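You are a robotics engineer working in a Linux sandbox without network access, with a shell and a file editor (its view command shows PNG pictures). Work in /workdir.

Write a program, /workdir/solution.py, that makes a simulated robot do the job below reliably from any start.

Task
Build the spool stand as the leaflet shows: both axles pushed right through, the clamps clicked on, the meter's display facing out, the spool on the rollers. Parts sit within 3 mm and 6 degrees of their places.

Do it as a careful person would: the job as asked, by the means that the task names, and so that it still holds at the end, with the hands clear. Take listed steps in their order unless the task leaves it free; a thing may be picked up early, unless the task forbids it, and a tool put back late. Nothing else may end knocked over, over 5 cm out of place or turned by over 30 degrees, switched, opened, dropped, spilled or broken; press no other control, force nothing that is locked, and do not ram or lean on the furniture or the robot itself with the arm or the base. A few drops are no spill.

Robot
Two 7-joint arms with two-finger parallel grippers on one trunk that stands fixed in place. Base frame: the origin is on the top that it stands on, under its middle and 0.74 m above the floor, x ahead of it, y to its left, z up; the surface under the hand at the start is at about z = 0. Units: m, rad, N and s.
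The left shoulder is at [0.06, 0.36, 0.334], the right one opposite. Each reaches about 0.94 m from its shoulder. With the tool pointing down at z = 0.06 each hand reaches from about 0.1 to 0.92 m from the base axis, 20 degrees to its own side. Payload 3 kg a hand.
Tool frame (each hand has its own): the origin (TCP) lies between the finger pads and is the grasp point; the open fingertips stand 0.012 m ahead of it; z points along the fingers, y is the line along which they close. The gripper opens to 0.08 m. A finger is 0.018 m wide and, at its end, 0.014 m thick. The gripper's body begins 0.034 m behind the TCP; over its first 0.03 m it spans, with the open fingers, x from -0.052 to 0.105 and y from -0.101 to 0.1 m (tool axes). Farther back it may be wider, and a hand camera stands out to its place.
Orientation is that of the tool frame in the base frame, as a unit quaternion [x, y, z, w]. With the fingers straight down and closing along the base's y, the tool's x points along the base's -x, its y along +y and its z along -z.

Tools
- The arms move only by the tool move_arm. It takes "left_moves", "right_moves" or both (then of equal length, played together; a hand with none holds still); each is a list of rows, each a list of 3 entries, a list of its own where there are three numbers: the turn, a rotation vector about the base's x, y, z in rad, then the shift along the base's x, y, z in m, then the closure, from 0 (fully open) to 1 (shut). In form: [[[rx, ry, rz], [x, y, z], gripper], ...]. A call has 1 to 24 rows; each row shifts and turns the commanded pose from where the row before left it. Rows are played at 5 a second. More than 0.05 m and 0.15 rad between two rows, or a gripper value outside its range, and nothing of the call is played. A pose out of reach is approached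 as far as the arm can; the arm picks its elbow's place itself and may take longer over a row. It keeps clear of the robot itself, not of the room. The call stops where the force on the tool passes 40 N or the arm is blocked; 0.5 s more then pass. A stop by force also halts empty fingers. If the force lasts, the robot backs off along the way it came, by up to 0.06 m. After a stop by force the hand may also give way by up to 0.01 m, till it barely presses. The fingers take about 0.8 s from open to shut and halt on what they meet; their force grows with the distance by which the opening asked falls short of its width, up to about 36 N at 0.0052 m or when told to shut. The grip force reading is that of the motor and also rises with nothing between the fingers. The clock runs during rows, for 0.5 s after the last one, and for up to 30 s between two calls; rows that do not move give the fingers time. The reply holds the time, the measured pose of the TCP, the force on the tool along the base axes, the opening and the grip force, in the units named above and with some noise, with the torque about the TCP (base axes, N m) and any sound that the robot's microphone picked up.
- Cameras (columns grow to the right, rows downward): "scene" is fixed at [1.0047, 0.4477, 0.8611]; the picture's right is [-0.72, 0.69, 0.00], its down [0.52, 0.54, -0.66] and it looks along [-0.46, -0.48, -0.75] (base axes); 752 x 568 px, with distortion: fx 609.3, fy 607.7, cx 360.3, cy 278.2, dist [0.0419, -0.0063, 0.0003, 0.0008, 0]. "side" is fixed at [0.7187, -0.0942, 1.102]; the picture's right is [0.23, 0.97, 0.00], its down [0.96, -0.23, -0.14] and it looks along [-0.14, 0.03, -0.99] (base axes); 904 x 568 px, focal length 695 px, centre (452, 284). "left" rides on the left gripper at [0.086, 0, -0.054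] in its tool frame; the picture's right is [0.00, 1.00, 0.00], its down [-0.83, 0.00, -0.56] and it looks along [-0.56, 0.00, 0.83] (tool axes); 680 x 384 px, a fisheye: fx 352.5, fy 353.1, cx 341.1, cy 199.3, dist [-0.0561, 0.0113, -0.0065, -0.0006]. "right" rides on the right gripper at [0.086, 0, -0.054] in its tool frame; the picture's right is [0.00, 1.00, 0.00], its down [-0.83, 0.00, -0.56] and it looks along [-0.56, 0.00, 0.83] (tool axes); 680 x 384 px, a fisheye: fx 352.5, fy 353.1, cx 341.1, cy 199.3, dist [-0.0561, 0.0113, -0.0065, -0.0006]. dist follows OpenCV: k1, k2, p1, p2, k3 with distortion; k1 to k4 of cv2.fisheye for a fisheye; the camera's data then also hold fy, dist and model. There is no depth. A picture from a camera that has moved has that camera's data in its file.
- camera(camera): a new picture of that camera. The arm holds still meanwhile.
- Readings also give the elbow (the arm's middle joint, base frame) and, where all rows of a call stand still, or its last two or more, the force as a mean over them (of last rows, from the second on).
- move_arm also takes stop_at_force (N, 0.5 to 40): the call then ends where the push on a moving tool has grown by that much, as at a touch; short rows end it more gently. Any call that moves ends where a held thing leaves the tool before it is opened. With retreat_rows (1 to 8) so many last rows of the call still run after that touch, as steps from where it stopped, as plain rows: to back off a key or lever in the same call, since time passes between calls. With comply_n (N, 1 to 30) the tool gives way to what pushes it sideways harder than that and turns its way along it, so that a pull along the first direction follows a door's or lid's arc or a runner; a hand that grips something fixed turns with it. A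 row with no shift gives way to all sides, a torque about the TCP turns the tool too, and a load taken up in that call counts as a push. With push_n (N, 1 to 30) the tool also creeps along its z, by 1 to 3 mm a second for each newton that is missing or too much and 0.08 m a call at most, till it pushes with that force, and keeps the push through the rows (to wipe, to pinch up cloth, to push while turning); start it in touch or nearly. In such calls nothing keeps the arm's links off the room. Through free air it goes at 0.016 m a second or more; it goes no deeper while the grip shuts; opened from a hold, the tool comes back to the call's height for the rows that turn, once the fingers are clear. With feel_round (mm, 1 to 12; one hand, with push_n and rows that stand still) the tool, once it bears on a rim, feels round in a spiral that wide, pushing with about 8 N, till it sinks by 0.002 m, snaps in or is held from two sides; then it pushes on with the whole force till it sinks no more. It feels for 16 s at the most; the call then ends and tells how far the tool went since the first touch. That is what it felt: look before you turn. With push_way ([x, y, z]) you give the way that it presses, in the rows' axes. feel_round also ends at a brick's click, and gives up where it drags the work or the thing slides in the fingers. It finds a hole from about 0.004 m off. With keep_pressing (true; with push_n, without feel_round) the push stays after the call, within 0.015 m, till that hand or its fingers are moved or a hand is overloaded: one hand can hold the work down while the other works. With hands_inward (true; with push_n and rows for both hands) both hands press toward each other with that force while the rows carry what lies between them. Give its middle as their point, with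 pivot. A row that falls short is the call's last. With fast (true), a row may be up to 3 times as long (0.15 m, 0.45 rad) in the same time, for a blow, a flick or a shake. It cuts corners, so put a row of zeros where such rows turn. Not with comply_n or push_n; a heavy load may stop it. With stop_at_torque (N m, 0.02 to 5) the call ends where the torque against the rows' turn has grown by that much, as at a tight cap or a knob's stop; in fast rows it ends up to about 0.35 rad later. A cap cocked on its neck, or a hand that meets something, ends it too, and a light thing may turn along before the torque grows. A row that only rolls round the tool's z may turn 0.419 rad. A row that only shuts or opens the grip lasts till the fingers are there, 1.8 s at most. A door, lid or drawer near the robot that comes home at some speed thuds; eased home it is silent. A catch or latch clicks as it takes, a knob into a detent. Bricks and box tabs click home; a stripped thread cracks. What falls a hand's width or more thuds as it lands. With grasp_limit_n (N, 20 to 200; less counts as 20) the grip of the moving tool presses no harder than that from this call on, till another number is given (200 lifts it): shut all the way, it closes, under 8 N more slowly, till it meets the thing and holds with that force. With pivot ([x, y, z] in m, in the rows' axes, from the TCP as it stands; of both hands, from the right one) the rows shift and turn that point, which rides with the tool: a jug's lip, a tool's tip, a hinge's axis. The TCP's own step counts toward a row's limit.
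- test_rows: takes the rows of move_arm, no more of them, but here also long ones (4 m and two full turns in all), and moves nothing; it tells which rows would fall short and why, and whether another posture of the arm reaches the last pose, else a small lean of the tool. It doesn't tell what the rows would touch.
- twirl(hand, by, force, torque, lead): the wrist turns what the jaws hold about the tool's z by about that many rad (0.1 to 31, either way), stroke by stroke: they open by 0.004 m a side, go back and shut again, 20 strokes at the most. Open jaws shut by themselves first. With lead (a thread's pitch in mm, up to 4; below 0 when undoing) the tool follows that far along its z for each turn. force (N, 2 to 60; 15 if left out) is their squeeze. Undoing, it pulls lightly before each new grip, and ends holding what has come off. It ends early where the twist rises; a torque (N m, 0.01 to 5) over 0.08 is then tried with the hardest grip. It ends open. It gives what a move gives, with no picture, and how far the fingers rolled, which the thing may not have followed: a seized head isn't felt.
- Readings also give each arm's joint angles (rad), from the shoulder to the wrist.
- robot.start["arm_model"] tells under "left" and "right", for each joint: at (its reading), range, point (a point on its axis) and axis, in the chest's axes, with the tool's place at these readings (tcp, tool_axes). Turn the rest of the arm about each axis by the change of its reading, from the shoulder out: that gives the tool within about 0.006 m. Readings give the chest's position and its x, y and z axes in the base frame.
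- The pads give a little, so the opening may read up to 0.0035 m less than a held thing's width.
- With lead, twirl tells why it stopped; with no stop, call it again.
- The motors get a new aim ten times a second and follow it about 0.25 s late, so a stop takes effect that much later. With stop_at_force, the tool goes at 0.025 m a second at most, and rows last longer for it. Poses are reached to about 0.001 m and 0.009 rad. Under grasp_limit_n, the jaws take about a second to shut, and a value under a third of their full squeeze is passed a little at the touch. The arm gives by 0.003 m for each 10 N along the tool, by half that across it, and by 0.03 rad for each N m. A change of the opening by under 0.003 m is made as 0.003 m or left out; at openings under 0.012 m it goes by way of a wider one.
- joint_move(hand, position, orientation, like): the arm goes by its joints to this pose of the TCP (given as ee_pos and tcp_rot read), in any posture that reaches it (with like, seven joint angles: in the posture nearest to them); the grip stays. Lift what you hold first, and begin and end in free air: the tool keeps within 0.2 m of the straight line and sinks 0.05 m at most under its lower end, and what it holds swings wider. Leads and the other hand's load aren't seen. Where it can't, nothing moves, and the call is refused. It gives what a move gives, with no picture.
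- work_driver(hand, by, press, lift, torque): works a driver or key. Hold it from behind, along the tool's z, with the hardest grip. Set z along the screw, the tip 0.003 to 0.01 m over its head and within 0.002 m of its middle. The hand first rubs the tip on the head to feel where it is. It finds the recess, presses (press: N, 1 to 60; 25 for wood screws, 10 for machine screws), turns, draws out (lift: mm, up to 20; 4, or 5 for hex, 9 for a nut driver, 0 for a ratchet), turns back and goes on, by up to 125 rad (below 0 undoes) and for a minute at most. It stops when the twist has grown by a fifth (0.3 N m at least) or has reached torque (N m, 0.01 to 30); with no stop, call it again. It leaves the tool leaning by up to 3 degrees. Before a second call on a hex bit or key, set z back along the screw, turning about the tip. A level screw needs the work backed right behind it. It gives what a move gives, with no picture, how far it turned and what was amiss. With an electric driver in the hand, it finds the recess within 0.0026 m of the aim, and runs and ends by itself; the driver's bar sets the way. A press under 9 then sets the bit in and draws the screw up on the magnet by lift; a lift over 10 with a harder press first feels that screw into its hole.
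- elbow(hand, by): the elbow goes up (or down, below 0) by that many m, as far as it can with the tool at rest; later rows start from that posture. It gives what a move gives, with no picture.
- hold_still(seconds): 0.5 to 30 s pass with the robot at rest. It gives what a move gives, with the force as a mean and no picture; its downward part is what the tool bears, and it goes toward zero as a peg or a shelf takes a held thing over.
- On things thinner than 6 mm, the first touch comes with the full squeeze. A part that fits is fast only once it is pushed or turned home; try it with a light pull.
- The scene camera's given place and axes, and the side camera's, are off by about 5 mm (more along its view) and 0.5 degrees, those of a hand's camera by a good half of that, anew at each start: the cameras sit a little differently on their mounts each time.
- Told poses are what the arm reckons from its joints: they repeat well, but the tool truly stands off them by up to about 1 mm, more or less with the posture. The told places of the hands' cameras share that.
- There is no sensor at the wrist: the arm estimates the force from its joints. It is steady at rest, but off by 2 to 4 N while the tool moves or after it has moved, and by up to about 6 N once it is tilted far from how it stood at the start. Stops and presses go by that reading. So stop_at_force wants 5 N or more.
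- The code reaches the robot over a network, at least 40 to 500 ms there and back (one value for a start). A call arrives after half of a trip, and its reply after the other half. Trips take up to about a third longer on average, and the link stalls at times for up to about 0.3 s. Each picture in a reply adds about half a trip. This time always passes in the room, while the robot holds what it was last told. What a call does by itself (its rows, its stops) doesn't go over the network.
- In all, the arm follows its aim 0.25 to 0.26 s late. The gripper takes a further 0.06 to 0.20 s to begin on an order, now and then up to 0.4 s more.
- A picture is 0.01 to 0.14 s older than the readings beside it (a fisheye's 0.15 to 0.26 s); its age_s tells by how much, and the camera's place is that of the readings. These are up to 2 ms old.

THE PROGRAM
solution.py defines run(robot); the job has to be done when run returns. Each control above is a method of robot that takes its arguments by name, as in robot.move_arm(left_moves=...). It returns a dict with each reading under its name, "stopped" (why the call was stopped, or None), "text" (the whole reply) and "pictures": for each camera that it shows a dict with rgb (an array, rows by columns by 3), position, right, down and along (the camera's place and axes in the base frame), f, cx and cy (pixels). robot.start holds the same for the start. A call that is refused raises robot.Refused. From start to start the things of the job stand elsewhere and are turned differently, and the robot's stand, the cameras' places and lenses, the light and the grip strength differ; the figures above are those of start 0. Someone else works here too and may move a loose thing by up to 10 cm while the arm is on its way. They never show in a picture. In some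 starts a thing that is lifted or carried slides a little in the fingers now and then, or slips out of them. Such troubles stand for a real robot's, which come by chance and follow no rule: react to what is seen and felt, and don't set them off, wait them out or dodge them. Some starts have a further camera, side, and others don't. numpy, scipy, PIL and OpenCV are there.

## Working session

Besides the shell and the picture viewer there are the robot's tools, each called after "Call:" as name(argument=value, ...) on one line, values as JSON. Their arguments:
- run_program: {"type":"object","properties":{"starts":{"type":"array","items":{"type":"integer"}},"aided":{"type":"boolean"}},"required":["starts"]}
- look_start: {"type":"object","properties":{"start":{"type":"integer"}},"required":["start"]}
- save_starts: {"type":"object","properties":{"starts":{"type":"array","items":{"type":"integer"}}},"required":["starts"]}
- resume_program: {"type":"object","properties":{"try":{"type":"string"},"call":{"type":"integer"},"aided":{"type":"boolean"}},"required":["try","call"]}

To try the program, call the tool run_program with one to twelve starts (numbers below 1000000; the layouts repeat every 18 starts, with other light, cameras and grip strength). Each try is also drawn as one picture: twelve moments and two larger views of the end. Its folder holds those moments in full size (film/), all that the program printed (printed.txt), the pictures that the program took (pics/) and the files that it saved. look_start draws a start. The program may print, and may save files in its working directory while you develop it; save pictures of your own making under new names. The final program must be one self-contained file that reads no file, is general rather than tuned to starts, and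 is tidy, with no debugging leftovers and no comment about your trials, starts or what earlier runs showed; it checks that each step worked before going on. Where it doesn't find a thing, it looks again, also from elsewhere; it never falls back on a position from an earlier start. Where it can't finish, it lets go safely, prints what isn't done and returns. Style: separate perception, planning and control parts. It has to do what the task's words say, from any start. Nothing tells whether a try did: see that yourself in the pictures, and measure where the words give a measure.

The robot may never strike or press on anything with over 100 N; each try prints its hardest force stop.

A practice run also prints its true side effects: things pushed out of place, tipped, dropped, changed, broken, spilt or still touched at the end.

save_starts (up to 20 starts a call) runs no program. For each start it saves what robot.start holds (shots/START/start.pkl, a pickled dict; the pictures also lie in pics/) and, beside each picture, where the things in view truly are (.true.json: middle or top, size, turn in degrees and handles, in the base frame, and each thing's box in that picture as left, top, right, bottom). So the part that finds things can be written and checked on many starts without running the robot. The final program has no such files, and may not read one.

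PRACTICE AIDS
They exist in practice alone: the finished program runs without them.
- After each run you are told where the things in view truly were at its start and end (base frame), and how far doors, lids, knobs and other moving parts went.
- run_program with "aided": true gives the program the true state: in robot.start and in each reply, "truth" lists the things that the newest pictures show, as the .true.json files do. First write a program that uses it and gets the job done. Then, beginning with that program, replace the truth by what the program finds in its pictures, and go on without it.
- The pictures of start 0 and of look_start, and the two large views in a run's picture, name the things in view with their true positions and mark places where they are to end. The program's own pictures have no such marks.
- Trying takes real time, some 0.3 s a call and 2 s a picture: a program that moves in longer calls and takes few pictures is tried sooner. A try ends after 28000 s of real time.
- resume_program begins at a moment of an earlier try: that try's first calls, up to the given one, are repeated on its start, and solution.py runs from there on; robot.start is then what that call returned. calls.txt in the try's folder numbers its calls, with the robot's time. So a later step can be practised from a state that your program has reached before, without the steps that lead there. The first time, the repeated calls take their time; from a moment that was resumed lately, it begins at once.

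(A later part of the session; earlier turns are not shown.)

```bash
cd /workdir; ls; ls runs; wc -l src/*
```

```text
__pycache__
dev
pics
runs
shots
solution.py
src
start0
003_start0
004_start0
005_start0
006_start0
007_start0
008_start0
009_start0
010_start0
011_start0
012_start0
013_start0
014_start0
015_start0
015_start1
015_start10
015_start11
015_start12
015_start14
015_start16
015_start2
015_start3
015_start6
015_start8
015_start9
016_start0
017_start0
018_start0
019_start0
  246 src/10_geometry.py
  188 src/20_kit.py
  130 src/30_camera.py
  193 src/40_search.py
  237 src/50_scene.py
   64 src/60_kinematics.py
  250 src/70_planning.py
  125 src/80_control.py
  298 src/90_job.py
 1731 total
```

```bash
cd /workdir; cat src/00* src/10_geometry* src/20_kit*
```

```text
"""Builds the spool stand from the kit on the bench, in the order of its leaflet.

Parts: geometry, the kit's description, perception, planning, control and the job itself.
Poses are 4 x 4 matrices and lengths are in metres, but shapes are written in millimetres.
"""
import itertools
from dataclasses import dataclass
from functools import cached_property, lru_cache

import cv2
import numpy as np
from scipy.ndimage import gaussian_filter1d
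from scipy.spatial.transform import Rotation

MM = 1e-3
DEG = np.pi / 180
X, Y, Z = np.eye(3)
SIGNS = (-1, 1)


class Trouble(Exception):
    """A step did not work."""


# ---------------------------------------------------------------------------------------------
# Geometry
# ---------------------------------------------------------------------------------------------

def highest(scored):
    """The thing with the highest score among (score, thing) pairs."""
    return max(scored, key=lambda pair: pair[0])[1]


def unit(vector):
    return vector / (np.linalg.norm(vector) + 1e-12)


def turn(vector):
    """The rotation matrix of a rotation vector."""
    return Rotation.from_rotvec(vector).as_matrix()


def turn_between(start, end):
    """The rotation vector, in outer axes, that takes the axes of one pose to those of another."""
    return Rotation.from_matrix(end[:3, :3] @ start[:3, :3].T).as_rotvec()


def swing(start, end):
    """The shortest rotation vector that takes one unit vector to another."""
    axis = np.cross(start, end)
    size = np.arctan2(np.linalg.norm(axis), start @ end)
    return unit(axis if size < 3.14 else np.cross(start, np.roll(start, 1))) * size


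def make_pose(position=(0, 0, 0), rotation=None):
    pose = np.eye(4)
    pose[:3, 3] = position
    if rotation is not None:
        pose[:3, :3] = rotation
    return pose


def invert(pose):
    return make_pose(-pose[:3, :3].T @ pose[:3, 3], pose[:3, :3].T)


def carry(pose, points):
    """Points given in a pose's frame, in the outer frame."""
    return np.asarray(points) @ pose[:3, :3].T + pose[:3, 3]


def moved(pose, shift=(0, 0, 0), rotation=(0, 0, 0), about=None):
    """A pose turned about a point (its origin by default) and shifted, all in outer axes."""
    about = pose[:3, 3] if about is None else about
    matrix = turn(rotation)
    return make_pose(about + matrix @ (pose[:3, 3] - about) + shift, matrix @ pose[:3, :3])


def distance(first, second):
    return float(np.linalg.norm(first[:3, 3] - second[:3, 3]))


def angle(first, second):
    return float(np.linalg.norm(turn_between(first, second)))


def box(x0, x1, y0, y1, z0, z1):
    """A solid, as (axis, centre, half size); a box has no axis."""
    low, high = np.array([x0, y0, z0]) * MM, np.array([x1, y1, z1]) * MM
    return -1, (low + high) / 2, np.abs(high - low) / 2


def cylinder(axis, radius, start, end, centre=(0, 0, 0)):
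    centre, half = np.array(centre, float), np.full(3, float(radius))
    centre[axis], half[axis] = (start + end) / 2, abs(end - start) / 2
    return axis, centre * MM, half * MM


def tray(x, y, half_x, half_y, wall, z0, z1):
    """Four walls round an opening."""
    return ([box(x - half_x - wall, x + half_x + wall, y + s * half_y, y + s * (half_y + wall), z0, z1)
             for s in SIGNS]
            + [box(x + s * half_x, x + s * (half_x + wall), y - half_y, y + half_y, z0, z1) for s in SIGNS])


class Shape:
    """A union of boxes and cylinders, given by colour, whose edges are sampled every `step` mm."""

    def __init__(self, step=2.0, **by_colour):
        solids = [solid for group in by_colour.values() for solid in group]
        self.by_colour = by_colour
        self.colours = [colour for colour, group in by_colour.items() for _ in group]
        self.axes, self.centres, self.halves = (np.array(column) for column in zip(*solids))
        self.step = step * MM
        self.cylinders = [(j, axis, [k for k in range(3) if k != axis])
                          for j, axis in enumerate(self.axes) if axis >= 0]
        self.corners = [self._corners(*solid) for solid in solids]
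        self.wires = [self._wire(*solid) for solid in solids]
        self.low, self.high = (self.centres - self.halves).min(0), (self.centres + self.halves).max(0)
        self.middle, self.radius = (self.low + self.high) / 2, np.linalg.norm(self.high - self.low) / 2

    @staticmethod
    def _corners(axis, centre, half):
        if axis < 0:
            return centre + half * np.array(list(itertools.product(SIGNS, repeat=3)))
        ring = [(end, np.cos(t), np.sin(t)) for end in SIGNS for t in np.arange(24) * np.pi / 12]
        return centre + half * np.roll(ring, axis, axis=1)

    def _wire(self, axis, centre, half):
        """Points all along one solid's edges, and round its side if it is a cylinder."""
        spans = [np.linspace(-1, 1, int(2 * h / self.step) + 2) for h in half]
        if axis < 0:
            unit = [np.roll([(t, a, b) for t in spans[k] for a in SIGNS for b in SIGNS], k, axis=1) for k in range(3)]
            return centre + half * np.vstack(unit)
        ring = [(along, np.cos(t), np.sin(t)) for along in spans[axis] for t in np.arange(24) * np.pi / 12]
        return centre + half * np.roll(ring, axis, axis=1)

    def _along(self, half):
        count = max(1, int((2 * half - 1.5 * MM) / self.step))
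        return ((np.arange(count) + 0.5) / count * 2 - 1) * max(0, 1 - 0.75 * MM / half)

    @cached_property
    def creases(self):
        """Points and tangents of the edges of the union."""
        rows = []
        for axis, centre, half in zip(self.axes, self.centres, self.halves):
            if axis >= 0:
                count = int(9 * half[axis - 1] / self.step)
                for end, t in itertools.product(SIGNS, np.arange(count) * 2 * np.pi / count):
                    rows.append((centre + half * np.roll((end, np.cos(t), np.sin(t)), axis),
                                 np.roll((0, -np.sin(t), np.cos(t)), axis), np.roll(X, axis)))
                continue
            for k in np.flatnonzero(half > 1.4 * MM):
                for t, a, b in itertools.product(self._along(half[k]), SIGNS, SIGNS):
                    rows.append((centre + half * np.roll((t, a, b), k), np.roll(X, k), np.roll(Y, k)))
        points, tangents, sides = np.array(rows).transpose(1, 0, 2)
        filled = sum(self.distance(points + 0.05 * MM * (a * sides + b * np.cross(tangents, sides))) < 0
                     for a in SIGNS for b in SIGNS)
        return points[filled % 2 == 1], tangents[filled % 2 == 1]

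    def edges(self, eye):
        """Points and tangents of the creases and of the cylinders' limbs that are in sight of a point."""
        points, tangents = ([part] for part in self.creases)
        for j, axis, _ in self.cylinders:
            _, u, v = np.roll(eye - self.centres[j], -axis)
            spread = np.arccos(min(1.0, self.halves[j, axis - 1] / np.hypot(u, v)))
            limbs = [(along, np.cos(t), np.sin(t)) for along in self._along(self.halves[j, axis])
                     for t in np.arctan2(v, u) + spread * np.array(SIGNS)]
            points.append(self.centres[j] + self.halves[j] * np.roll(limbs, axis, axis=1))
            tangents.append(np.tile(np.roll(X, axis), (len(limbs), 1)))
        points, tangents = np.vstack(points), np.vstack(tangents)
        seen = self.entries(eye, points, -0.15 * MM).min(0) >= 1
        return points[seen], tangents[seen]

    def distance(self, points):
        """Signed distance of points from the surface."""
        offsets = points.T[:, None] - self.centres.T[..., None]
        excess = np.abs(offsets) - self.halves.T[..., None]
        for j, _, (u, v) in self.cylinders:
            excess[u, j], excess[v, j] = np.hypot(offsets[u, j], offsets[v, j]) - self.halves[j, u], -1
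        return (np.sqrt((np.maximum(excess, 0) ** 2).sum(0)) + np.minimum(excess.max(0), 0)).min(0)

    def entries(self, eye, points, margin):
        """At what share of the way from the eye to each point each solid, grown by a margin, is entered."""
        halves = np.maximum(self.halves + margin, 1e-5).T[..., None]
        origin = (eye - self.centres).T[..., None] / halves
        ray = np.ascontiguousarray((points - eye).T + 1e-12)[:, None] / halves
        middle, half = -origin / ray, np.abs(1 / ray)
        enter, leave = (middle - half).max(0), (middle + half).min(0)
        for j, _, across in self.cylinders:
            start, way = origin[across, j, 0], ray[across, j]
            a, b = (way ** 2).sum(0), start @ way
            root = np.sqrt(np.maximum(b * b - a * (start @ start - 1), 0))
            enter[j], leave[j] = np.maximum(enter[j], (-b - root) / a), np.minimum(leave[j], (-b + root) / a)
        return np.where((enter < leave) & (leave > 0), enter, np.inf)


@dataclass(eq=False)
class Body:
    """A shape at a pose."""
    shape: Shape
    pose: np.ndarray

    @property
    def middle(self):
        return carry(self.pose, self.shape.middle)

    @property
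    def corners(self):
        return carry(self.pose, np.vstack(self.shape.corners))

    @property
    def wire(self):
        return carry(self.pose, np.vstack(self.shape.wires))

    def entries(self, eye, points, margin=0.0):
        inverse = invert(self.pose)
        return self.shape.entries(carry(inverse, eye), carry(inverse, points), margin)

    def hides(self, eye, points):
        """Which of some points the body hides from an eye."""
        towards, rays = self.middle - eye, points - eye
        shares = np.clip(rays @ towards / (rays ** 2).sum(1), 0, 1)
        hidden = np.linalg.norm(shares[:, None] * rays - towards, axis=1) < self.shape.radius
        if hidden.any():
            hidden[hidden] = self.entries(eye, points[hidden], 0.5 * MM).min(0) < 1
        return hidden

    def overlaps(self, other):
        """Whether the middle of one of the body's solids lies inside another body."""
        return other.gap_to_points(carry(self.pose, self.shape.centres), MM) < 0

    def gap_to_points(self, points, limit):
        """The least distance to any of the points, or the limit if that is less."""
        points = carry(invert(self.pose), points)
        near = points[((points > self.shape.low - limit) & (points < self.shape.high + limit)).all(1)]
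        return min(limit, self.shape.distance(near).min()) if len(near) else limit

    def gap(self, others, limit):
        """The least distance to any of the other bodies, or the limit if that is less."""
        wire = self.wire
        for other in others:
            if np.linalg.norm(other.middle - self.middle) < other.shape.radius + self.shape.radius + limit:
                limit = other.gap_to_points(wire, limit)
                limit = self.gap_to_points(other.wire, limit)
        return limit


# ---------------------------------------------------------------------------------------------
# The kit, the bench and the hand
# ---------------------------------------------------------------------------------------------

@dataclass
class Grip:
    """Where a part may be pinched: a spot (mm), the closing axis, the width there, how far the TCP may stay
    behind the spot, how little the grip is liked, and the room that the open jaws leave on each side."""
    spot: tuple
    axis: np.ndarray
    width: float
    backs: tuple
    cost: float = 0.0
    room: float = 9.0


@dataclass(eq=False)
class Kind:
    """A kind of part, whose frame is parallel to the base's when it is seated.

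    It can lie with any of `rests` up, looks and fits the same under the rotations `alike`, and is
    looked for by the colours in `tells`, or else by the first of its colours.
    """
    name: str
    shape: Shape
    rests: list
    alike: list
    grips: list = ()
    tells: tuple = ()

    @cached_property
    def mark(self):
        """The piece of it that it is looked for by."""
        return Shape(**{colour: self.shape.by_colour[colour] for colour in self.tells or self.shape.colours[:1]})


def turns(axis, count):
    return [turn(axis * 2 * np.pi * k / count) for k in range(count)]


def both_ends(rotations):
    return [rotation @ flip for rotation in rotations for flip in turns(Z, 2)]


def cheek_solids():
    solids = [box(-60, 60, -6, 6, 0, 20), box(-12.7, 12.7, -6, 6, 20, 23)]
    for s in SIGNS:
        solids += [box(s * 12.7, s * 28.4, -6, 6, 20, 37), box(s * 51.6, s * 60, -6, 6, 20, 37),
                   box(s * 28.4, s * 51.6, -4.4, 4.4, 20, 23)]
        for side in SIGNS:
            solids += [box(s * x0, s * x1, side * 4.4, side * 6, 20, top)
                       for x0, x1, top in ((28.4, 34.5, 37), (34.5, 45.5, 28), (45.5, 51.6, 37))]
    return solids


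def base_solids():
    solids = [box(-98, 98, -58, 58, 0, 8), *tray(0, 0, 15.3, 19.3, 2, 8, 17.5),
              *tray(83, 0, 8.15, 25, 2.2, 8, 18.5), *tray(-85, 0, 7.05, 7.05, 2.2, 8, 26.6)]
    for side in SIGNS:
        solids += tray(0, side * 36, 61.2, 7.2, 2, 8, 22.8)
        for x in (-40, 40):
            solids += [box(x + x0, x + x1, side * 11, side * 17, 8, top)
                       for x0, x1, top in ((-15.7, -12.65, 47), (-12.65, 12.65, 31.4), (12.65, 15.7, 47))]
    return solids


BASE = Kind("base", Shape(3.0, grey=base_solids()), [Z], [np.eye(3)])
CARTRIDGE = Kind(
    "cartridge", Shape(orange=[box(-13.9, 13.9, -17.9, 17.9, 0, 25)], grey=[box(-14, 14, -18, 18, 25, 28)]),
    [Z, X, Y, -Z], turns(Z, 2),
    [Grip((0, 0, 20), Y, 36, (7, 3)), Grip((0, 0, 14), Y, 36, (0, 6), 2), Grip((0, 0, 14), X, 28, (0, 6), 2),
     Grip((0, 0, 14), Z, 28, (0, 6), 2)], ("orange", "grey"))
CHEEK = Kind(
    "cheek", Shape(blue=cheek_solids()), [Z, Y, -Z], turns(Z, 2),
    [*(Grip((x, 0, 29), Y, 12, (8,)) for x in (-40, 40)), *(Grip((x, 0, 12), Y, 12, (0, 8), 3) for x in (-40, 0, 40)),
     *(Grip((x, 0, 18.5), Z, 37, (0, 7.5), 2) for x in (-21, 21))])
BEARING = Kind(
    "bearing", Shape(1.2, steel=[cylinder(1, 11, -3.5, 3.5), cylinder(1, 5.8, -3.7, 3.7)],
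                     red=[cylinder(1, 8.8, -3.6, 3.6)]),
    [Z, Y], both_ends(turns(Y, 24)),
    [Grip((0, 0, 0), Y, 7, (13,)), *(Grip((0, 0, 0), r @ X, 22, (4, 9.5), 3) for r in turns(Y, 12)[:6])])
ROLLER = Kind(
    "roller", Shape(dark=[cylinder(1, 12, -26, 26), *(cylinder(1, 16, s * 26, s * 29) for s in SIGNS)]),
    [Z, Y], both_ends(turns(Y, 24)),
    [Grip((0, 0, 0), r @ X, 24, (4,)) for r in turns(Y, 24)[:12]] + [Grip((0, 0, 0), Y, 58, (0, 8), 3)])
AXLE = Kind(
    "axle", Shape(steel=[cylinder(1, 3.8, -46, 42), cylinder(1, 2.8, -51, -46)], red=[cylinder(1, 9, 42, 58)]),
    [Z, Z - 0.06 * Y], turns(Y, 24),
    [Grip((0, 53.5, 0), r @ X, 18, (3, 5)) for r in turns(Y, 24)[:12]] + [Grip((0, 10, 0), X, 7.6, (3, 7), 3)],
    ("red",))
CLAMP = Kind(
    "clamp", Shape(yellow=[box(-60, 60, -6, 6, 20, 28), box(-27, 27, -6, 6, 12, 20), box(-12, 12, -6, 6, 0, 12),
                           *(box(s * 54, s * 60, -6, 6, 12, 20) for s in SIGNS)]),
    [Z, Y, -Z], turns(Z, 2),
    [Grip((0, 0, 22), Y, 12, (4,)), *(Grip((x, 0, 22), Y, 12, (4,), 3) for x in (-20, 20)),
     Grip((0, 0, 14), Z, 28, (0, 7.5), 2), *(Grip((x, 0, 24), Z, 8, (0, 7.5), 2) for x in (-40, 40))])
GUIDE = Kind(
    "guide", Shape(green=[box(-6, 6, -6, 6, 0, 68), cylinder(0, 12, -6, 6, (0, 0, 68))]),
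    [Z, X, Y - 0.09 * Z], turns(Z, 2),
    [Grip((0, 0, 68), X, 12, (3,)), Grip((0, 0, 68), Y, 24, (3, 7.5), 1),
     *(Grip((0, 0, z), axis, 12, (0, 7.5), 2) for z in (20, 44) for axis in (X, Y))])
METER = Kind(
    "meter", Shape(dark=[box(-7, 7, -24, 24, 0, 32)], display=[box(6, 7.1, -20.3, 20.3, 12, 31.8)]),
    [Z, X, -X, -Z, Y], [np.eye(3)],
    [Grip((0, 0, 22), X, 14, (4,)), Grip((0, 0, 22), Y, 48, (4,), 1), Grip((0, 0, 10), Y, 48, (0, 6.5), 3),
     *(Grip((0, y, 16), Z, 32, (0, 6.5), 1) for y in (-14, 0, 14)),
     *(Grip((0, y, 22), X, 14, (4,), 1) for y in (-14, 14))])
SPOOL = Kind(
    "spool", Shape(3.0, purple=[cylinder(1, 62, -19.5, 19.5)], grey=[cylinder(1, 70, s * 19.5, s * 22) for s in SIGNS]),
    [Z, Y], both_ends(turns(Y, 24)), [Grip((0, 0, 0), Y, 44, (50,), room=13)])


@dataclass(eq=False)
class Step:
    """A step of the leaflet: a part's place in the base's frame (mm) and how it goes in.

    It goes in along `way`, is guided over the last `depth` mm and is let go `drop` mm short of its place.
    `follows` marks the axes along which the place moves with the cheeks, which have play in their slots.
    """
    kind: Kind
    place: tuple
    depth: float
    drop: float = 0.5
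    follows: tuple = (0, 0, 0)
    way: tuple = (0, 0, -1)
    clicks: bool = False
    pace: float = 2.0
    touch: float = 8.0

    @property
    def rise(self):
        """How far over its place the part is held to be seen together with the stand."""
        return (min(self.depth, 23) + 12) * MM


STEPS = [
    Step(CARTRIDGE, (0, 0, 10), 7.5),
    *(Step(CHEEK, (0, y, 10), 12.8) for y in (36, -36)),
    *(Step(BEARING, (x, y, 44), 14, 3.5, (1, 1, 0)) for y in (36, -36) for x in (-40, 40)),
    *(Step(ROLLER, (x, 0, 43.4), 20, 1, (0, 1, 0)) for x in (-40, 40)),
    *(Step(AXLE, (x, 0, 43.6), 93, 0.3, (1, 1, 0), (0, -1, 0), pace=1.5, touch=5) for x in (-40, 40)),
    *(Step(CLAMP, (0, y, 35.6), 11.5, 2.5, (1, 1, 0), clicks=True) for y in (36, -36)),
    Step(GUIDE, (-85, 0, 10), 16.6),
    Step(METER, (83, 0, 10), 8.5),
    Step(SPOOL, (0, 0, 115), 10),
]

# The leaflet lies on a wedge and leans back by 30 degrees; it is found by the figure at its lower right.
SHEET = Shape(10.0, anything=[box(-3, 0, -210, 210, 0, 297)])
LEAFLET = Shape(10.0, anything=[box(-back, 0, -211, 211, low, 297) for back, low in ((25, 0), (65, 25), (128, 55))])
FIGURE = Kind("leaflet", Shape(purple=[box(-1, 0, 90, 163, 32, 56)], grey=[box(-1, 0, 50, 203, 0, 7)],
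                               yellow=[box(-1, 0, 90, 163, z, z + 8) for z in (19, 61)]),
              [X + 1.732 * Z], [np.eye(3)])

# The kit board, its label, the wall at the end of the bench and the bench's top, in the board's frame.
BOARD = Shape(8.0, anything=[box(-160, 160, -440, 440, 0, 8)])
BOARD_TOP = 8 * MM
LABEL = Shape(10.0, steel=[box(128, 156, -425, -295, 7, 8)])
WALL = Shape(40.0, anything=[box(-700, 90, -760, -605, 0, 1000)])
BENCH = Shape(100.0, anything=[box(-300, 204, -595, 590, -30, 0)])

# The robot's post and the feet of its arms, in the base frame.
TRUNK = Shape(20.0, anything=[cylinder(2, 50, 0, 900), *(cylinder(2, 95, 0, 400, (50, s * 360, 0)) for s in SIGNS)])

# The tool's frame: fingers down, the hand camera's place, and the way in which it sees best.
DOWN = np.diag([-1.0, 1.0, -1.0])
CAMERA = np.array([86, 0, -54]) * MM
SIGHT = turn(-27 * DEG * Y) @ Z
WIDEST = 80
PADS = Shape(1.0, dark=[box(-7.4, 9.8, s * 40, s * 49.3, -6.2, 8.8) for s in SIGNS])
BETWEEN_PADS = Shape(anything=[box(-10, 10, -42, 42, -8, 11)])
HAND_BODY = Shape(4.0, anything=[
    box(-24, 24, -101, 101, -44, -34), box(-33, 33, -103, 103, -100, -44), box(-55, -30, -22, 22, -92, -40),
    box(68, 111, -24, 24, -94, -43), box(30, 75, -18, 18, -104, -60), cylinder(2, 52, -230, -100)])


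@lru_cache(maxsize=None)
def fingers_shape(opening):
    """The fingers in the tool's frame, with the jaws so many mm apart."""
    return Shape(4.0, anything=[box(-half, half, s * opening / 2, s * (opening / 2 + out), z0, z1) for s in SIGNS
                                for half, out, z0, z1 in ((9, 14.2, -6, 12), (9.5, 20, -15, -6), (10.5, 26.5, -36, -15))])


@lru_cache(maxsize=None)
def hand_shape(opening):
    return Shape(4.0, anything=fingers_shape(opening).by_colour["anything"] + HAND_BODY.by_colour["anything"])cat: 'src/00*': No such file or directory
```

```bash
cd /workdir; cat src/30_camera.py src/40_search.py
```

```text
# ---------------------------------------------------------------------------------------------
# Perception: pictures and edge fitting
# ---------------------------------------------------------------------------------------------

class Picture:
    """A picture with its camera's pose and lens, and the bodies that ride in front of that camera."""

    def __init__(self, data, mount=np.eye(4), screens=()):
        self.rgb = np.asarray(data["rgb"], np.float32)
        axes = Rotation.from_matrix(np.column_stack([data["right"], data["down"], data["along"]])).as_matrix()
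        self.pose = make_pose(data["position"], axes) @ mount
        self.size = np.array(self.rgb.shape[1::-1])
        self.focal = np.array([data["f"], data.get("fy", data["f"])])
        self.centre = np.array([data["cx"], data["cy"]])
        self.fisheye = data.get("model") == "fisheye"
        self.dist = np.array(data.get("dist", np.zeros(5)), float)
        self.screens = list(screens)
        self.classes = None

    @property
    def eye(self):
        return self.pose[:3, 3]

    def project(self, points):
        """The pixels of points; those outside the lens's field come out far off the picture."""
        x, y, z = np.moveaxis((points - self.eye) @ self.pose[:3, :3], -1, 0)
        off_axis = np.arctan2(np.hypot(x, y), z)
        if self.fisheye:
            scale = off_axis * np.polyval([*self.dist[::-1], 1], off_axis ** 2) / (np.hypot(x, y) + 1e-12)
            u, v = x * scale, y * scale
        else:
            k1, k2, p1, p2, k3 = self.dist
            x, y = x / np.maximum(z, 1e-6), y / np.maximum(z, 1e-6)
            square = x * x + y * y
            scale = np.polyval([k3, k2, k1, 1], square)
            u = x * scale + 2 * p1 * x * y + p2 * (square + 2 * x * x)
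            v = y * scale + 2 * p2 * x * y + p1 * (square + 2 * y * y)
        pixels = np.stack([u, v], -1) * self.focal + self.centre
        return np.where(off_axis[..., None] < (1.06 if self.fisheye else 0.85), pixels, -1000.0)

    def inside(self, pixels, border):
        return ((pixels > border) & (pixels < self.size - 1 - border)).all(-1)

    def shows(self, points, others):
        """Which points are in the picture with nothing in front of them."""
        shown = self.inside(self.project(points), 5)
        for body in (*self.screens, *others):
            shown[shown] = ~body.hides(self.eye, points[shown])
        return shown


def sample(image, pixels, outside=None):
    """An image's values at a grid of pixels; off the image, those of its border or the value given."""
    pixels = pixels.astype(np.float32)
    mode = cv2.BORDER_REPLICATE if outside is None else cv2.BORDER_CONSTANT
    return cv2.remap(image, pixels[..., 0], pixels[..., 1], cv2.INTER_LINEAR, borderMode=mode,
                     borderValue=(outside or 0,) * 4)


def find_steps(picture, pixels, normals, reach):
    """The offsets and weights of the clearest steps in colour along a line through each pixel."""
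    pitch = 1 / 3
    offsets = np.arange(-reach - 2, reach + 2, pitch)
    lines = pixels[:, None] + offsets[:, None] * normals[:, None]
    tangents = normals[:, None, ::-1] * (1, -1)
    colours = sum(sample(picture.rgb, lines + side * tangents) for side in (-2, -1, 0, 1, 2)) / 5
    slope = np.linalg.norm(gaussian_filter1d(colours, 0.7 / pitch, axis=1, order=1), axis=2) / pitch
    before, here, after = slope[:, :-2], slope[:, 1:-1], slope[:, 2:]
    contrast = np.maximum(here - 2.5, 0) / (colours[:, 1:-1].mean(2) + 40)
    weights = np.where((here >= before) & (here > after), contrast / (contrast + 0.06), 0)
    places = offsets[1:-1] + pitch * np.clip((before - after) / (2 * (before - 2 * here + after) - 1e-9), -1, 1)
    best = np.argsort(-weights, axis=1)[:, :3 + int(reach / 4)]
    return np.take_along_axis(places, best, 1).T, np.take_along_axis(weights, best, 1).T


def visible_edges(picture, body, others, frame, most):
    """Pixels on a body's edges, their normals, and how they move along these as the body moves in a frame."""
    points, tangents = body.shape.edges(carry(invert(body.pose), picture.eye))
    points, tangents = carry(body.pose, points), tangents @ body.pose[:3, :3].T
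    along = (picture.project(points + 0.1 * MM * tangents) - picture.project(points)) / 0.1
    length = np.linalg.norm(along, axis=1)
    chosen = np.flatnonzero(picture.shows(points, others) & (length > 0.3) & (length < 50))
    chosen = chosen[np.linspace(0, len(chosen) - 1, min(most, len(chosen))).astype(int)]
    points, normals = points[chosen], along[chosen, ::-1] * (1, -1) / length[chosen, None]
    pixels = picture.project(points)
    slopes = np.column_stack([((picture.project(points + 1e-6 * axis) - pixels) * normals).sum(1) / 1e-6
                              for axis in frame[:3, :3].T])
    return pixels, normals, np.hstack([slopes, np.cross(carry(invert(frame), points), slopes)])


def fit_edges(body, pictures, others, spread, frame=None):
    """Lays a body's edges on those in the pictures; gives its pose and the share of its edges found.

    `spread` tells how far (mm along, then degrees about the axes of `frame`) the body may be from its
    pose. The search starts from many poses within that, and then narrows in on the best of them.
    """
    frame = make_pose(body.middle) if frame is None else frame
    spread = np.array(spread) * np.repeat([MM, DEG], 3)
    random = np.random.default_rng(0)
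    change, found = np.zeros(6), 0.0

    def changed():
        return frame @ make_pose(change[:3], turn(change[3:])) @ invert(frame) @ body.pose

    for starts, share, most in ((120, 1.0, 160), (30, 0.25, 300), (1, 0.0, 700), (1, 0.0, 700)):
        views = [visible_edges(picture, Body(body.shape, changed()), others, frame, most) for picture in pictures]
        slopes = np.vstack([view[2] for view in views]) * spread
        if len(slopes) < 12:
            return changed(), 0.0
        scatter = share * np.sqrt((slopes ** 2).sum(1).mean())
        steps = [find_steps(picture, *view[:2], np.clip(3 * scatter, 4, 48))
                 for picture, view in zip(pictures, views) if len(view[0])]
        places, weights = (np.hstack(column).astype(np.float32, "C") for column in zip(*steps))
        tries = random.normal(0, 1.2 * share, (starts, 6))
        tries[0] = 0
        trust = min(0.6, 150 / len(slopes))
        for width in np.geomspace(np.clip(scatter / 2.5, 1, 6), 1.2 if starts > 1 else 0.7, 7):
            misses = places - (tries @ slopes.T).astype(np.float32)[:, None]
            pulls = weights * np.exp(-0.5 * (misses / np.float32(width)) ** 2)
            total = pulls.sum(1)
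            weighted = (trust / width * total / (total + 0.3))[..., None] * slopes
            pull = np.einsum("kmi,km->ki", weighted, (pulls * misses).sum(1) / (total + 1e-9))
            pull -= tries + change / spread
            tries += np.linalg.solve(weighted.transpose(0, 2, 1) @ slopes + np.eye(6), pull[..., None])[..., 0]
        best = np.argmax(pulls.max(1).mean(1) - 0.004 * ((tries + change / spread) ** 2).sum(1))
        change += tries[best] * spread
        found = ((np.abs(misses[best]) < 1.2) & (weights > 0.25)).any(0).mean()
    return changed(), found


# ---------------------------------------------------------------------------------------------
# Perception: finding things by their colours
# ---------------------------------------------------------------------------------------------

# Classes of pixels: the mean and the spread of their tints, counted from the board's own tint.
PIXEL_CLASSES = {
    "board": ((0, 0, -0.15), (0.05, 0.05, 0.4)), "wood": ((-0.08, -0.05, 0.5), (0.07, 0.07, 0.3)),
    "brown": ((0.13, -0.14, -0.7), (0.06, 0.07, 0.4)), "shade": ((0.05, -0.03, -1.6), (0.15, 0.13, 0.4)),
    "grey": ((-0.19, 0.19, 0.3), (0.06, 0.06, 0.4)), "dark": ((-0.16, 0.17, -0.9), (0.06, 0.06, 0.45)),
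    "blue": ((-0.6, 0.73, -0.5), (0.17, 0.15, 0.7)), "purple": ((0.35, 0.95, -0.6), (0.2, 0.2, 0.7)),
    "red": ((0.6, 0.16, -0.6), (0.28, 0.1, 0.7)), "orange": ((0.33, -0.3, -0.3), (0.14, 0.2, 0.5)),
    "green": ((-1.2, -0.6, -0.1), (0.35, 0.2, 0.6)), "yellow": ((-0.03, -0.85, 0.2), (0.08, 0.25, 0.6)),
    "display": ((-0.26, 0, 0), (0.05, 0.06, 0.35)),
}
# How much a class of pixels speaks for a part's colour; any class that isn't named speaks against it.
LIKENESS = {
    "grey": {"grey": 1, "dark": 0.5},
    "steel": {"grey": 1, "dark": 1, "shade": 0.3, "red": 0.3, "brown": 0, "orange": 0, "board": -0.3},
    "dark": {"dark": 1, "shade": 1, "grey": 0.8, "brown": 0.2, "red": -0.3, "board": -0.5},
    "red": {"red": 1.5, "shade": 0.3, "brown": 0.3, "orange": 0.3, "dark": 0, "grey": -0.3, "board": -0.3},
    "orange": {"orange": 1, "brown": 0.5, "red": 0.3, "shade": 0, "board": -0.3, "wood": -0.5},
    "blue": {"blue": 1}, "purple": {"purple": 1}, "green": {"green": 1}, "yellow": {"yellow": 1},
    "display": {"display": 1.5, "wood": 0.3, "grey": 0, "board": 0.3, "dark": 0, "brown": 0, "shade": 0},
    "anything": dict.fromkeys(PIXEL_CLASSES, 1),
}
VOTES = {colour: np.float32([likeness.get(name, -1) for name in PIXEL_CLASSES])
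         for colour, likeness in LIKENESS.items()}


def tints(picture):
    """For each pixel the logarithms of red over green, of blue over green, and of green."""
    red, green, blue = np.moveaxis(np.log(cv2.GaussianBlur(picture.rgb, None, 0.6) + 4), -1, 0)
    return np.stack([red - green, blue - green, green], -1)


def is_brown(tint):
    return (tint[..., 0] > 0.08) & (tint[..., 0] - tint[..., 1] > 0.25)


def flat_grid(xs, ys, z):
    return np.stack(np.broadcast_arrays(*np.meshgrid(xs, ys), z), -1)


def covers(shape, pose, points):
    """Whether points lie over or under a level slab."""
    points = carry(invert(pose), points)
    return ((points > shape.low) & (points < shape.high))[..., :2].all(-1)


def find_board(pictures):
    """The board's pose, as the outline with the darker brown inside and the brighter wood outside."""
    centre, span = np.array([0.45, 0, 0]), np.arange(-200, 201) * 4 * MM
    grid = flat_grid(span, span, 0.0)
    contrast = 0
    for picture in pictures:
        tint = sample(tints(picture), picture.project(centre + grid + BOARD.middle), 0)
        brown, light = np.float32(is_brown(tint)), tint[..., 2]
        around = cv2.GaussianBlur(brown * light, None, 4) / (cv2.GaussianBlur(brown, None, 4) + 1e-3)
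        contrast = contrast + brown * np.clip(light - around, -0.12, 0.12)
    matches = []
    for yaw in np.arange(-90, 90, 2) * DEG:
        outside = (np.abs(grid[80:-80, 80:-80] @ turn(yaw * Z)) - BOARD.high)[..., :2].max(-1)
        outline = np.float32(np.sign(outside) * (np.abs(outside) < 12 * MM))
        _, score, _, (column, row) = cv2.minMaxLoc(cv2.matchTemplate(contrast, outline, cv2.TM_CCORR))
        matches.append((score, make_pose(centre + grid[row + 120, column + 120], turn(yaw * Z))))
    return fit_edges(Body(BOARD, highest(matches)), pictures, [], (6, 6, 0.1, 0.01, 0.01, 1))[0]


def classify(picture, board):
    """The class of each pixel; the board that the picture shows tells its exposure and colour cast."""
    tint = tints(picture)
    points = carry(board, flat_grid(np.linspace(-0.15, 0.15, 30), np.linspace(-0.43, 0.43, 86), BOARD_TOP))
    pixels = picture.project(points.reshape(-1, 3))
    seen = sample(tint, pixels[None], 0)[0]
    seen = seen[is_brown(seen)]
    tint -= np.median(seen, axis=0) if len(seen) > 30 else np.float32([0.2, -0.24, 4.7])
    costs = [(((tint - np.float32(mean)) / np.float32(spread)) ** 2).sum(-1) + np.float32(2 * np.log(spread).sum())
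             for mean, spread in PIXEL_CLASSES.values()]
    return np.argmin(costs, axis=0).astype(np.uint8)


class Evidence:
    """What a picture says for and against each colour; if `novel`, only beyond what known bodies account for."""

    def __init__(self, picture, known, novel):
        self.picture, self.known = picture, known
        self.explained = np.zeros(picture.classes.shape, bool)
        outlines = {}
        for body in (*picture.screens, *known) if novel else ():
            for colour, wire in zip(body.shape.colours, body.shape.wires):
                pixels = picture.project(carry(body.pose, wire))
                pixels = pixels[pixels[:, 0] > -999].round().astype(np.int32)
                if len(pixels) > 2:
                    mask = outlines.setdefault(colour, np.zeros(picture.classes.shape, np.uint8))
                    cv2.fillConvexPoly(mask, cv2.convexHull(pixels), 1)
        for colour, mask in outlines.items():
            self.explained |= (cv2.dilate(mask, np.ones((5, 5))) > 0) & (VOTES[colour][picture.classes] >= 0)
        self.maps = {}

    def votes(self, colour, pixels):
        if colour not in self.maps:
            votes = VOTES[colour][self.picture.classes]
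            self.maps[colour] = np.where(self.explained, np.minimum(votes, 0), votes)
        return sample(self.maps[colour], pixels, 0)

    def support(self, body, shifts=np.zeros((1, 3)), rays=20):
        """For each of a body's colours: its votes at some shifts, summed over its area, and that area."""
        picture = self.picture
        towards = body.middle - picture.eye
        axes = turn(swing(Z, unit(towards)))
        flat = (body.corners - picture.eye) @ axes
        flat = flat[:, :2] / np.maximum(flat[:, 2:], 10 * MM)
        low, high = flat.min(0), flat.max(0)
        pitch = np.sqrt(np.prod(high - low)) / rays
        ways = flat_grid(*(np.arange(a + pitch / 2, b, pitch) for a, b in zip(low, high)), 1.0).reshape(-1, 3) @ axes.T
        entries = body.entries(picture.eye, picture.eye + ways)
        hit = np.isfinite(entries.min(0))
        points = picture.eye + ways[hit] * entries.min(0)[hit, None]
        shown = picture.shows(points, self.known)
        colours = np.array(body.shape.colours)[entries.argmin(0)[hit][shown]]
        pixels = picture.project(points[shown] + shifts[:, None])
        rows = [np.r_[self.votes(colour, pixels[:, colours == colour]).sum(1), (colours == colour).sum()]
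                if colour in colours else np.zeros(len(shifts) + 1) for colour in dict.fromkeys(body.shape.colours)]
        return np.array(rows) * pitch ** 2 * np.linalg.norm(towards)


def agreement(body, views):
    """How well the pictures agree with a body's colours, the worst of them counting most; from -1 to about 1."""
    votes, areas = sum(view.support(body) for view in views).T
    overall = votes.sum() / (areas.sum() + 1e-9)
    return (overall + min([overall, *(votes / (areas + 1e-9))[areas > 0.12 * areas.sum()]])) / 2


def standing_out(body, views):
    """How well the pictures agree with a body's colours, less what speaks for these all round it as well."""
    shifts = 1.2 * body.shape.radius * np.array([rotation[0] for rotation in turns(Z, 8)])
    support = sum(view.support(body, shifts, 10).sum(0) for view in views)
    return agreement(body, views) - max(0.0, np.median(support[:-1]) / (support[-1] + 1e-9))


def likely_places(kind, views, board, most):
    """Places on the bench where the pictures show a patch like a kind's mark, the likeliest first."""
    mark, pitch = kind.mark, 3 * MM
    grid = flat_grid(*(np.arange(low - 0.12, high + 0.12, pitch) for low, high in zip(BENCH.low[:2], BENCH.high)),
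                     BOARD_TOP + mark.middle[2] - kind.shape.low[2])
    grid = carry(board, grid)
    total, weight = 0, 0.3
    for view in views:
        pixels = view.picture.project(grid)
        sharpness = view.picture.inside(pixels, 5) * 0.3 / np.linalg.norm(grid - view.picture.eye, axis=-1)
        votes = np.max([view.votes(colour, pixels) for colour in mark.by_colour], axis=0)
        total, weight = total + sharpness * np.maximum(2 * votes - 1, 0), weight + sharpness
    too_big = np.ones((2 * int(mark.radius / pitch) + 3,) * 2)
    likeness = cv2.GaussianBlur(total / weight, None, 0.25 * mark.radius / pitch)
    likeness = cv2.morphologyEx(likeness, cv2.MORPH_TOPHAT, too_big) * covers(BENCH, board, grid)
    places = []
    while len(places) < most and likeness.max() > 0.06:
        places.append(grid[np.unravel_index(likeness.argmax(), likeness.shape)])
        likeness[np.linalg.norm(grid - places[-1], axis=-1) < 0.6 * mark.radius + 8 * MM] = 0
    return places


def resting_poses(kind, place, ground):
    """The ways in which a part can lie on level ground with its mark over a place."""
    slenderness = 2 * kind.shape.radius / (kind.shape.high - kind.shape.low).min()
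    rotations = np.zeros((1, 3, 3))
    for up, yaw in itertools.product(kind.rests, turns(Z, 12 + 2 * int(1.5 * slenderness))):
        rotation = yaw @ turn(swing(unit(up), Z))
        if np.abs(rotation @ kind.alike - rotations[:, None]).max((2, 3)).min() > 0.1:
            rotations = np.vstack([rotations, [rotation]])
            body = Body(kind.shape, make_pose(place - rotation @ kind.mark.middle, rotation))
            yield moved(body.pose, (ground - body.corners[:, 2].min()) * Z)


def best_shift(shape, pose, views, shifts):
    support = sum(view.support(Body(shape, pose), shifts)[:, :-1].sum(0) for view in views)
    return support.max(), moved(pose, shifts[support.argmax()])


def match_at(kind, place, ground, views):
    """The poses near a place that fit the colours in the pictures best."""
    steps = np.linspace(-1, 1, 9)
    reach = 8 * MM + 0.25 * kind.mark.radius
    shifts = flat_grid(steps, steps, 0.0).reshape(-1, 3) * reach
    matches = [best_shift(kind.shape, pose, views, shifts) for pose in resting_poses(kind, place, ground)]
    for _, pose in sorted(matches, key=lambda match: -match[0])[:3]:
        for step in (7 * DEG, 3 * DEG):
            middle = carry(pose, kind.shape.middle)
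            pose = highest(best_shift(kind.shape, moved(pose, rotation=k * step * Z, about=middle), views, shifts / 4)
                           for k in (-1, 0, 1))
        yield pose
```

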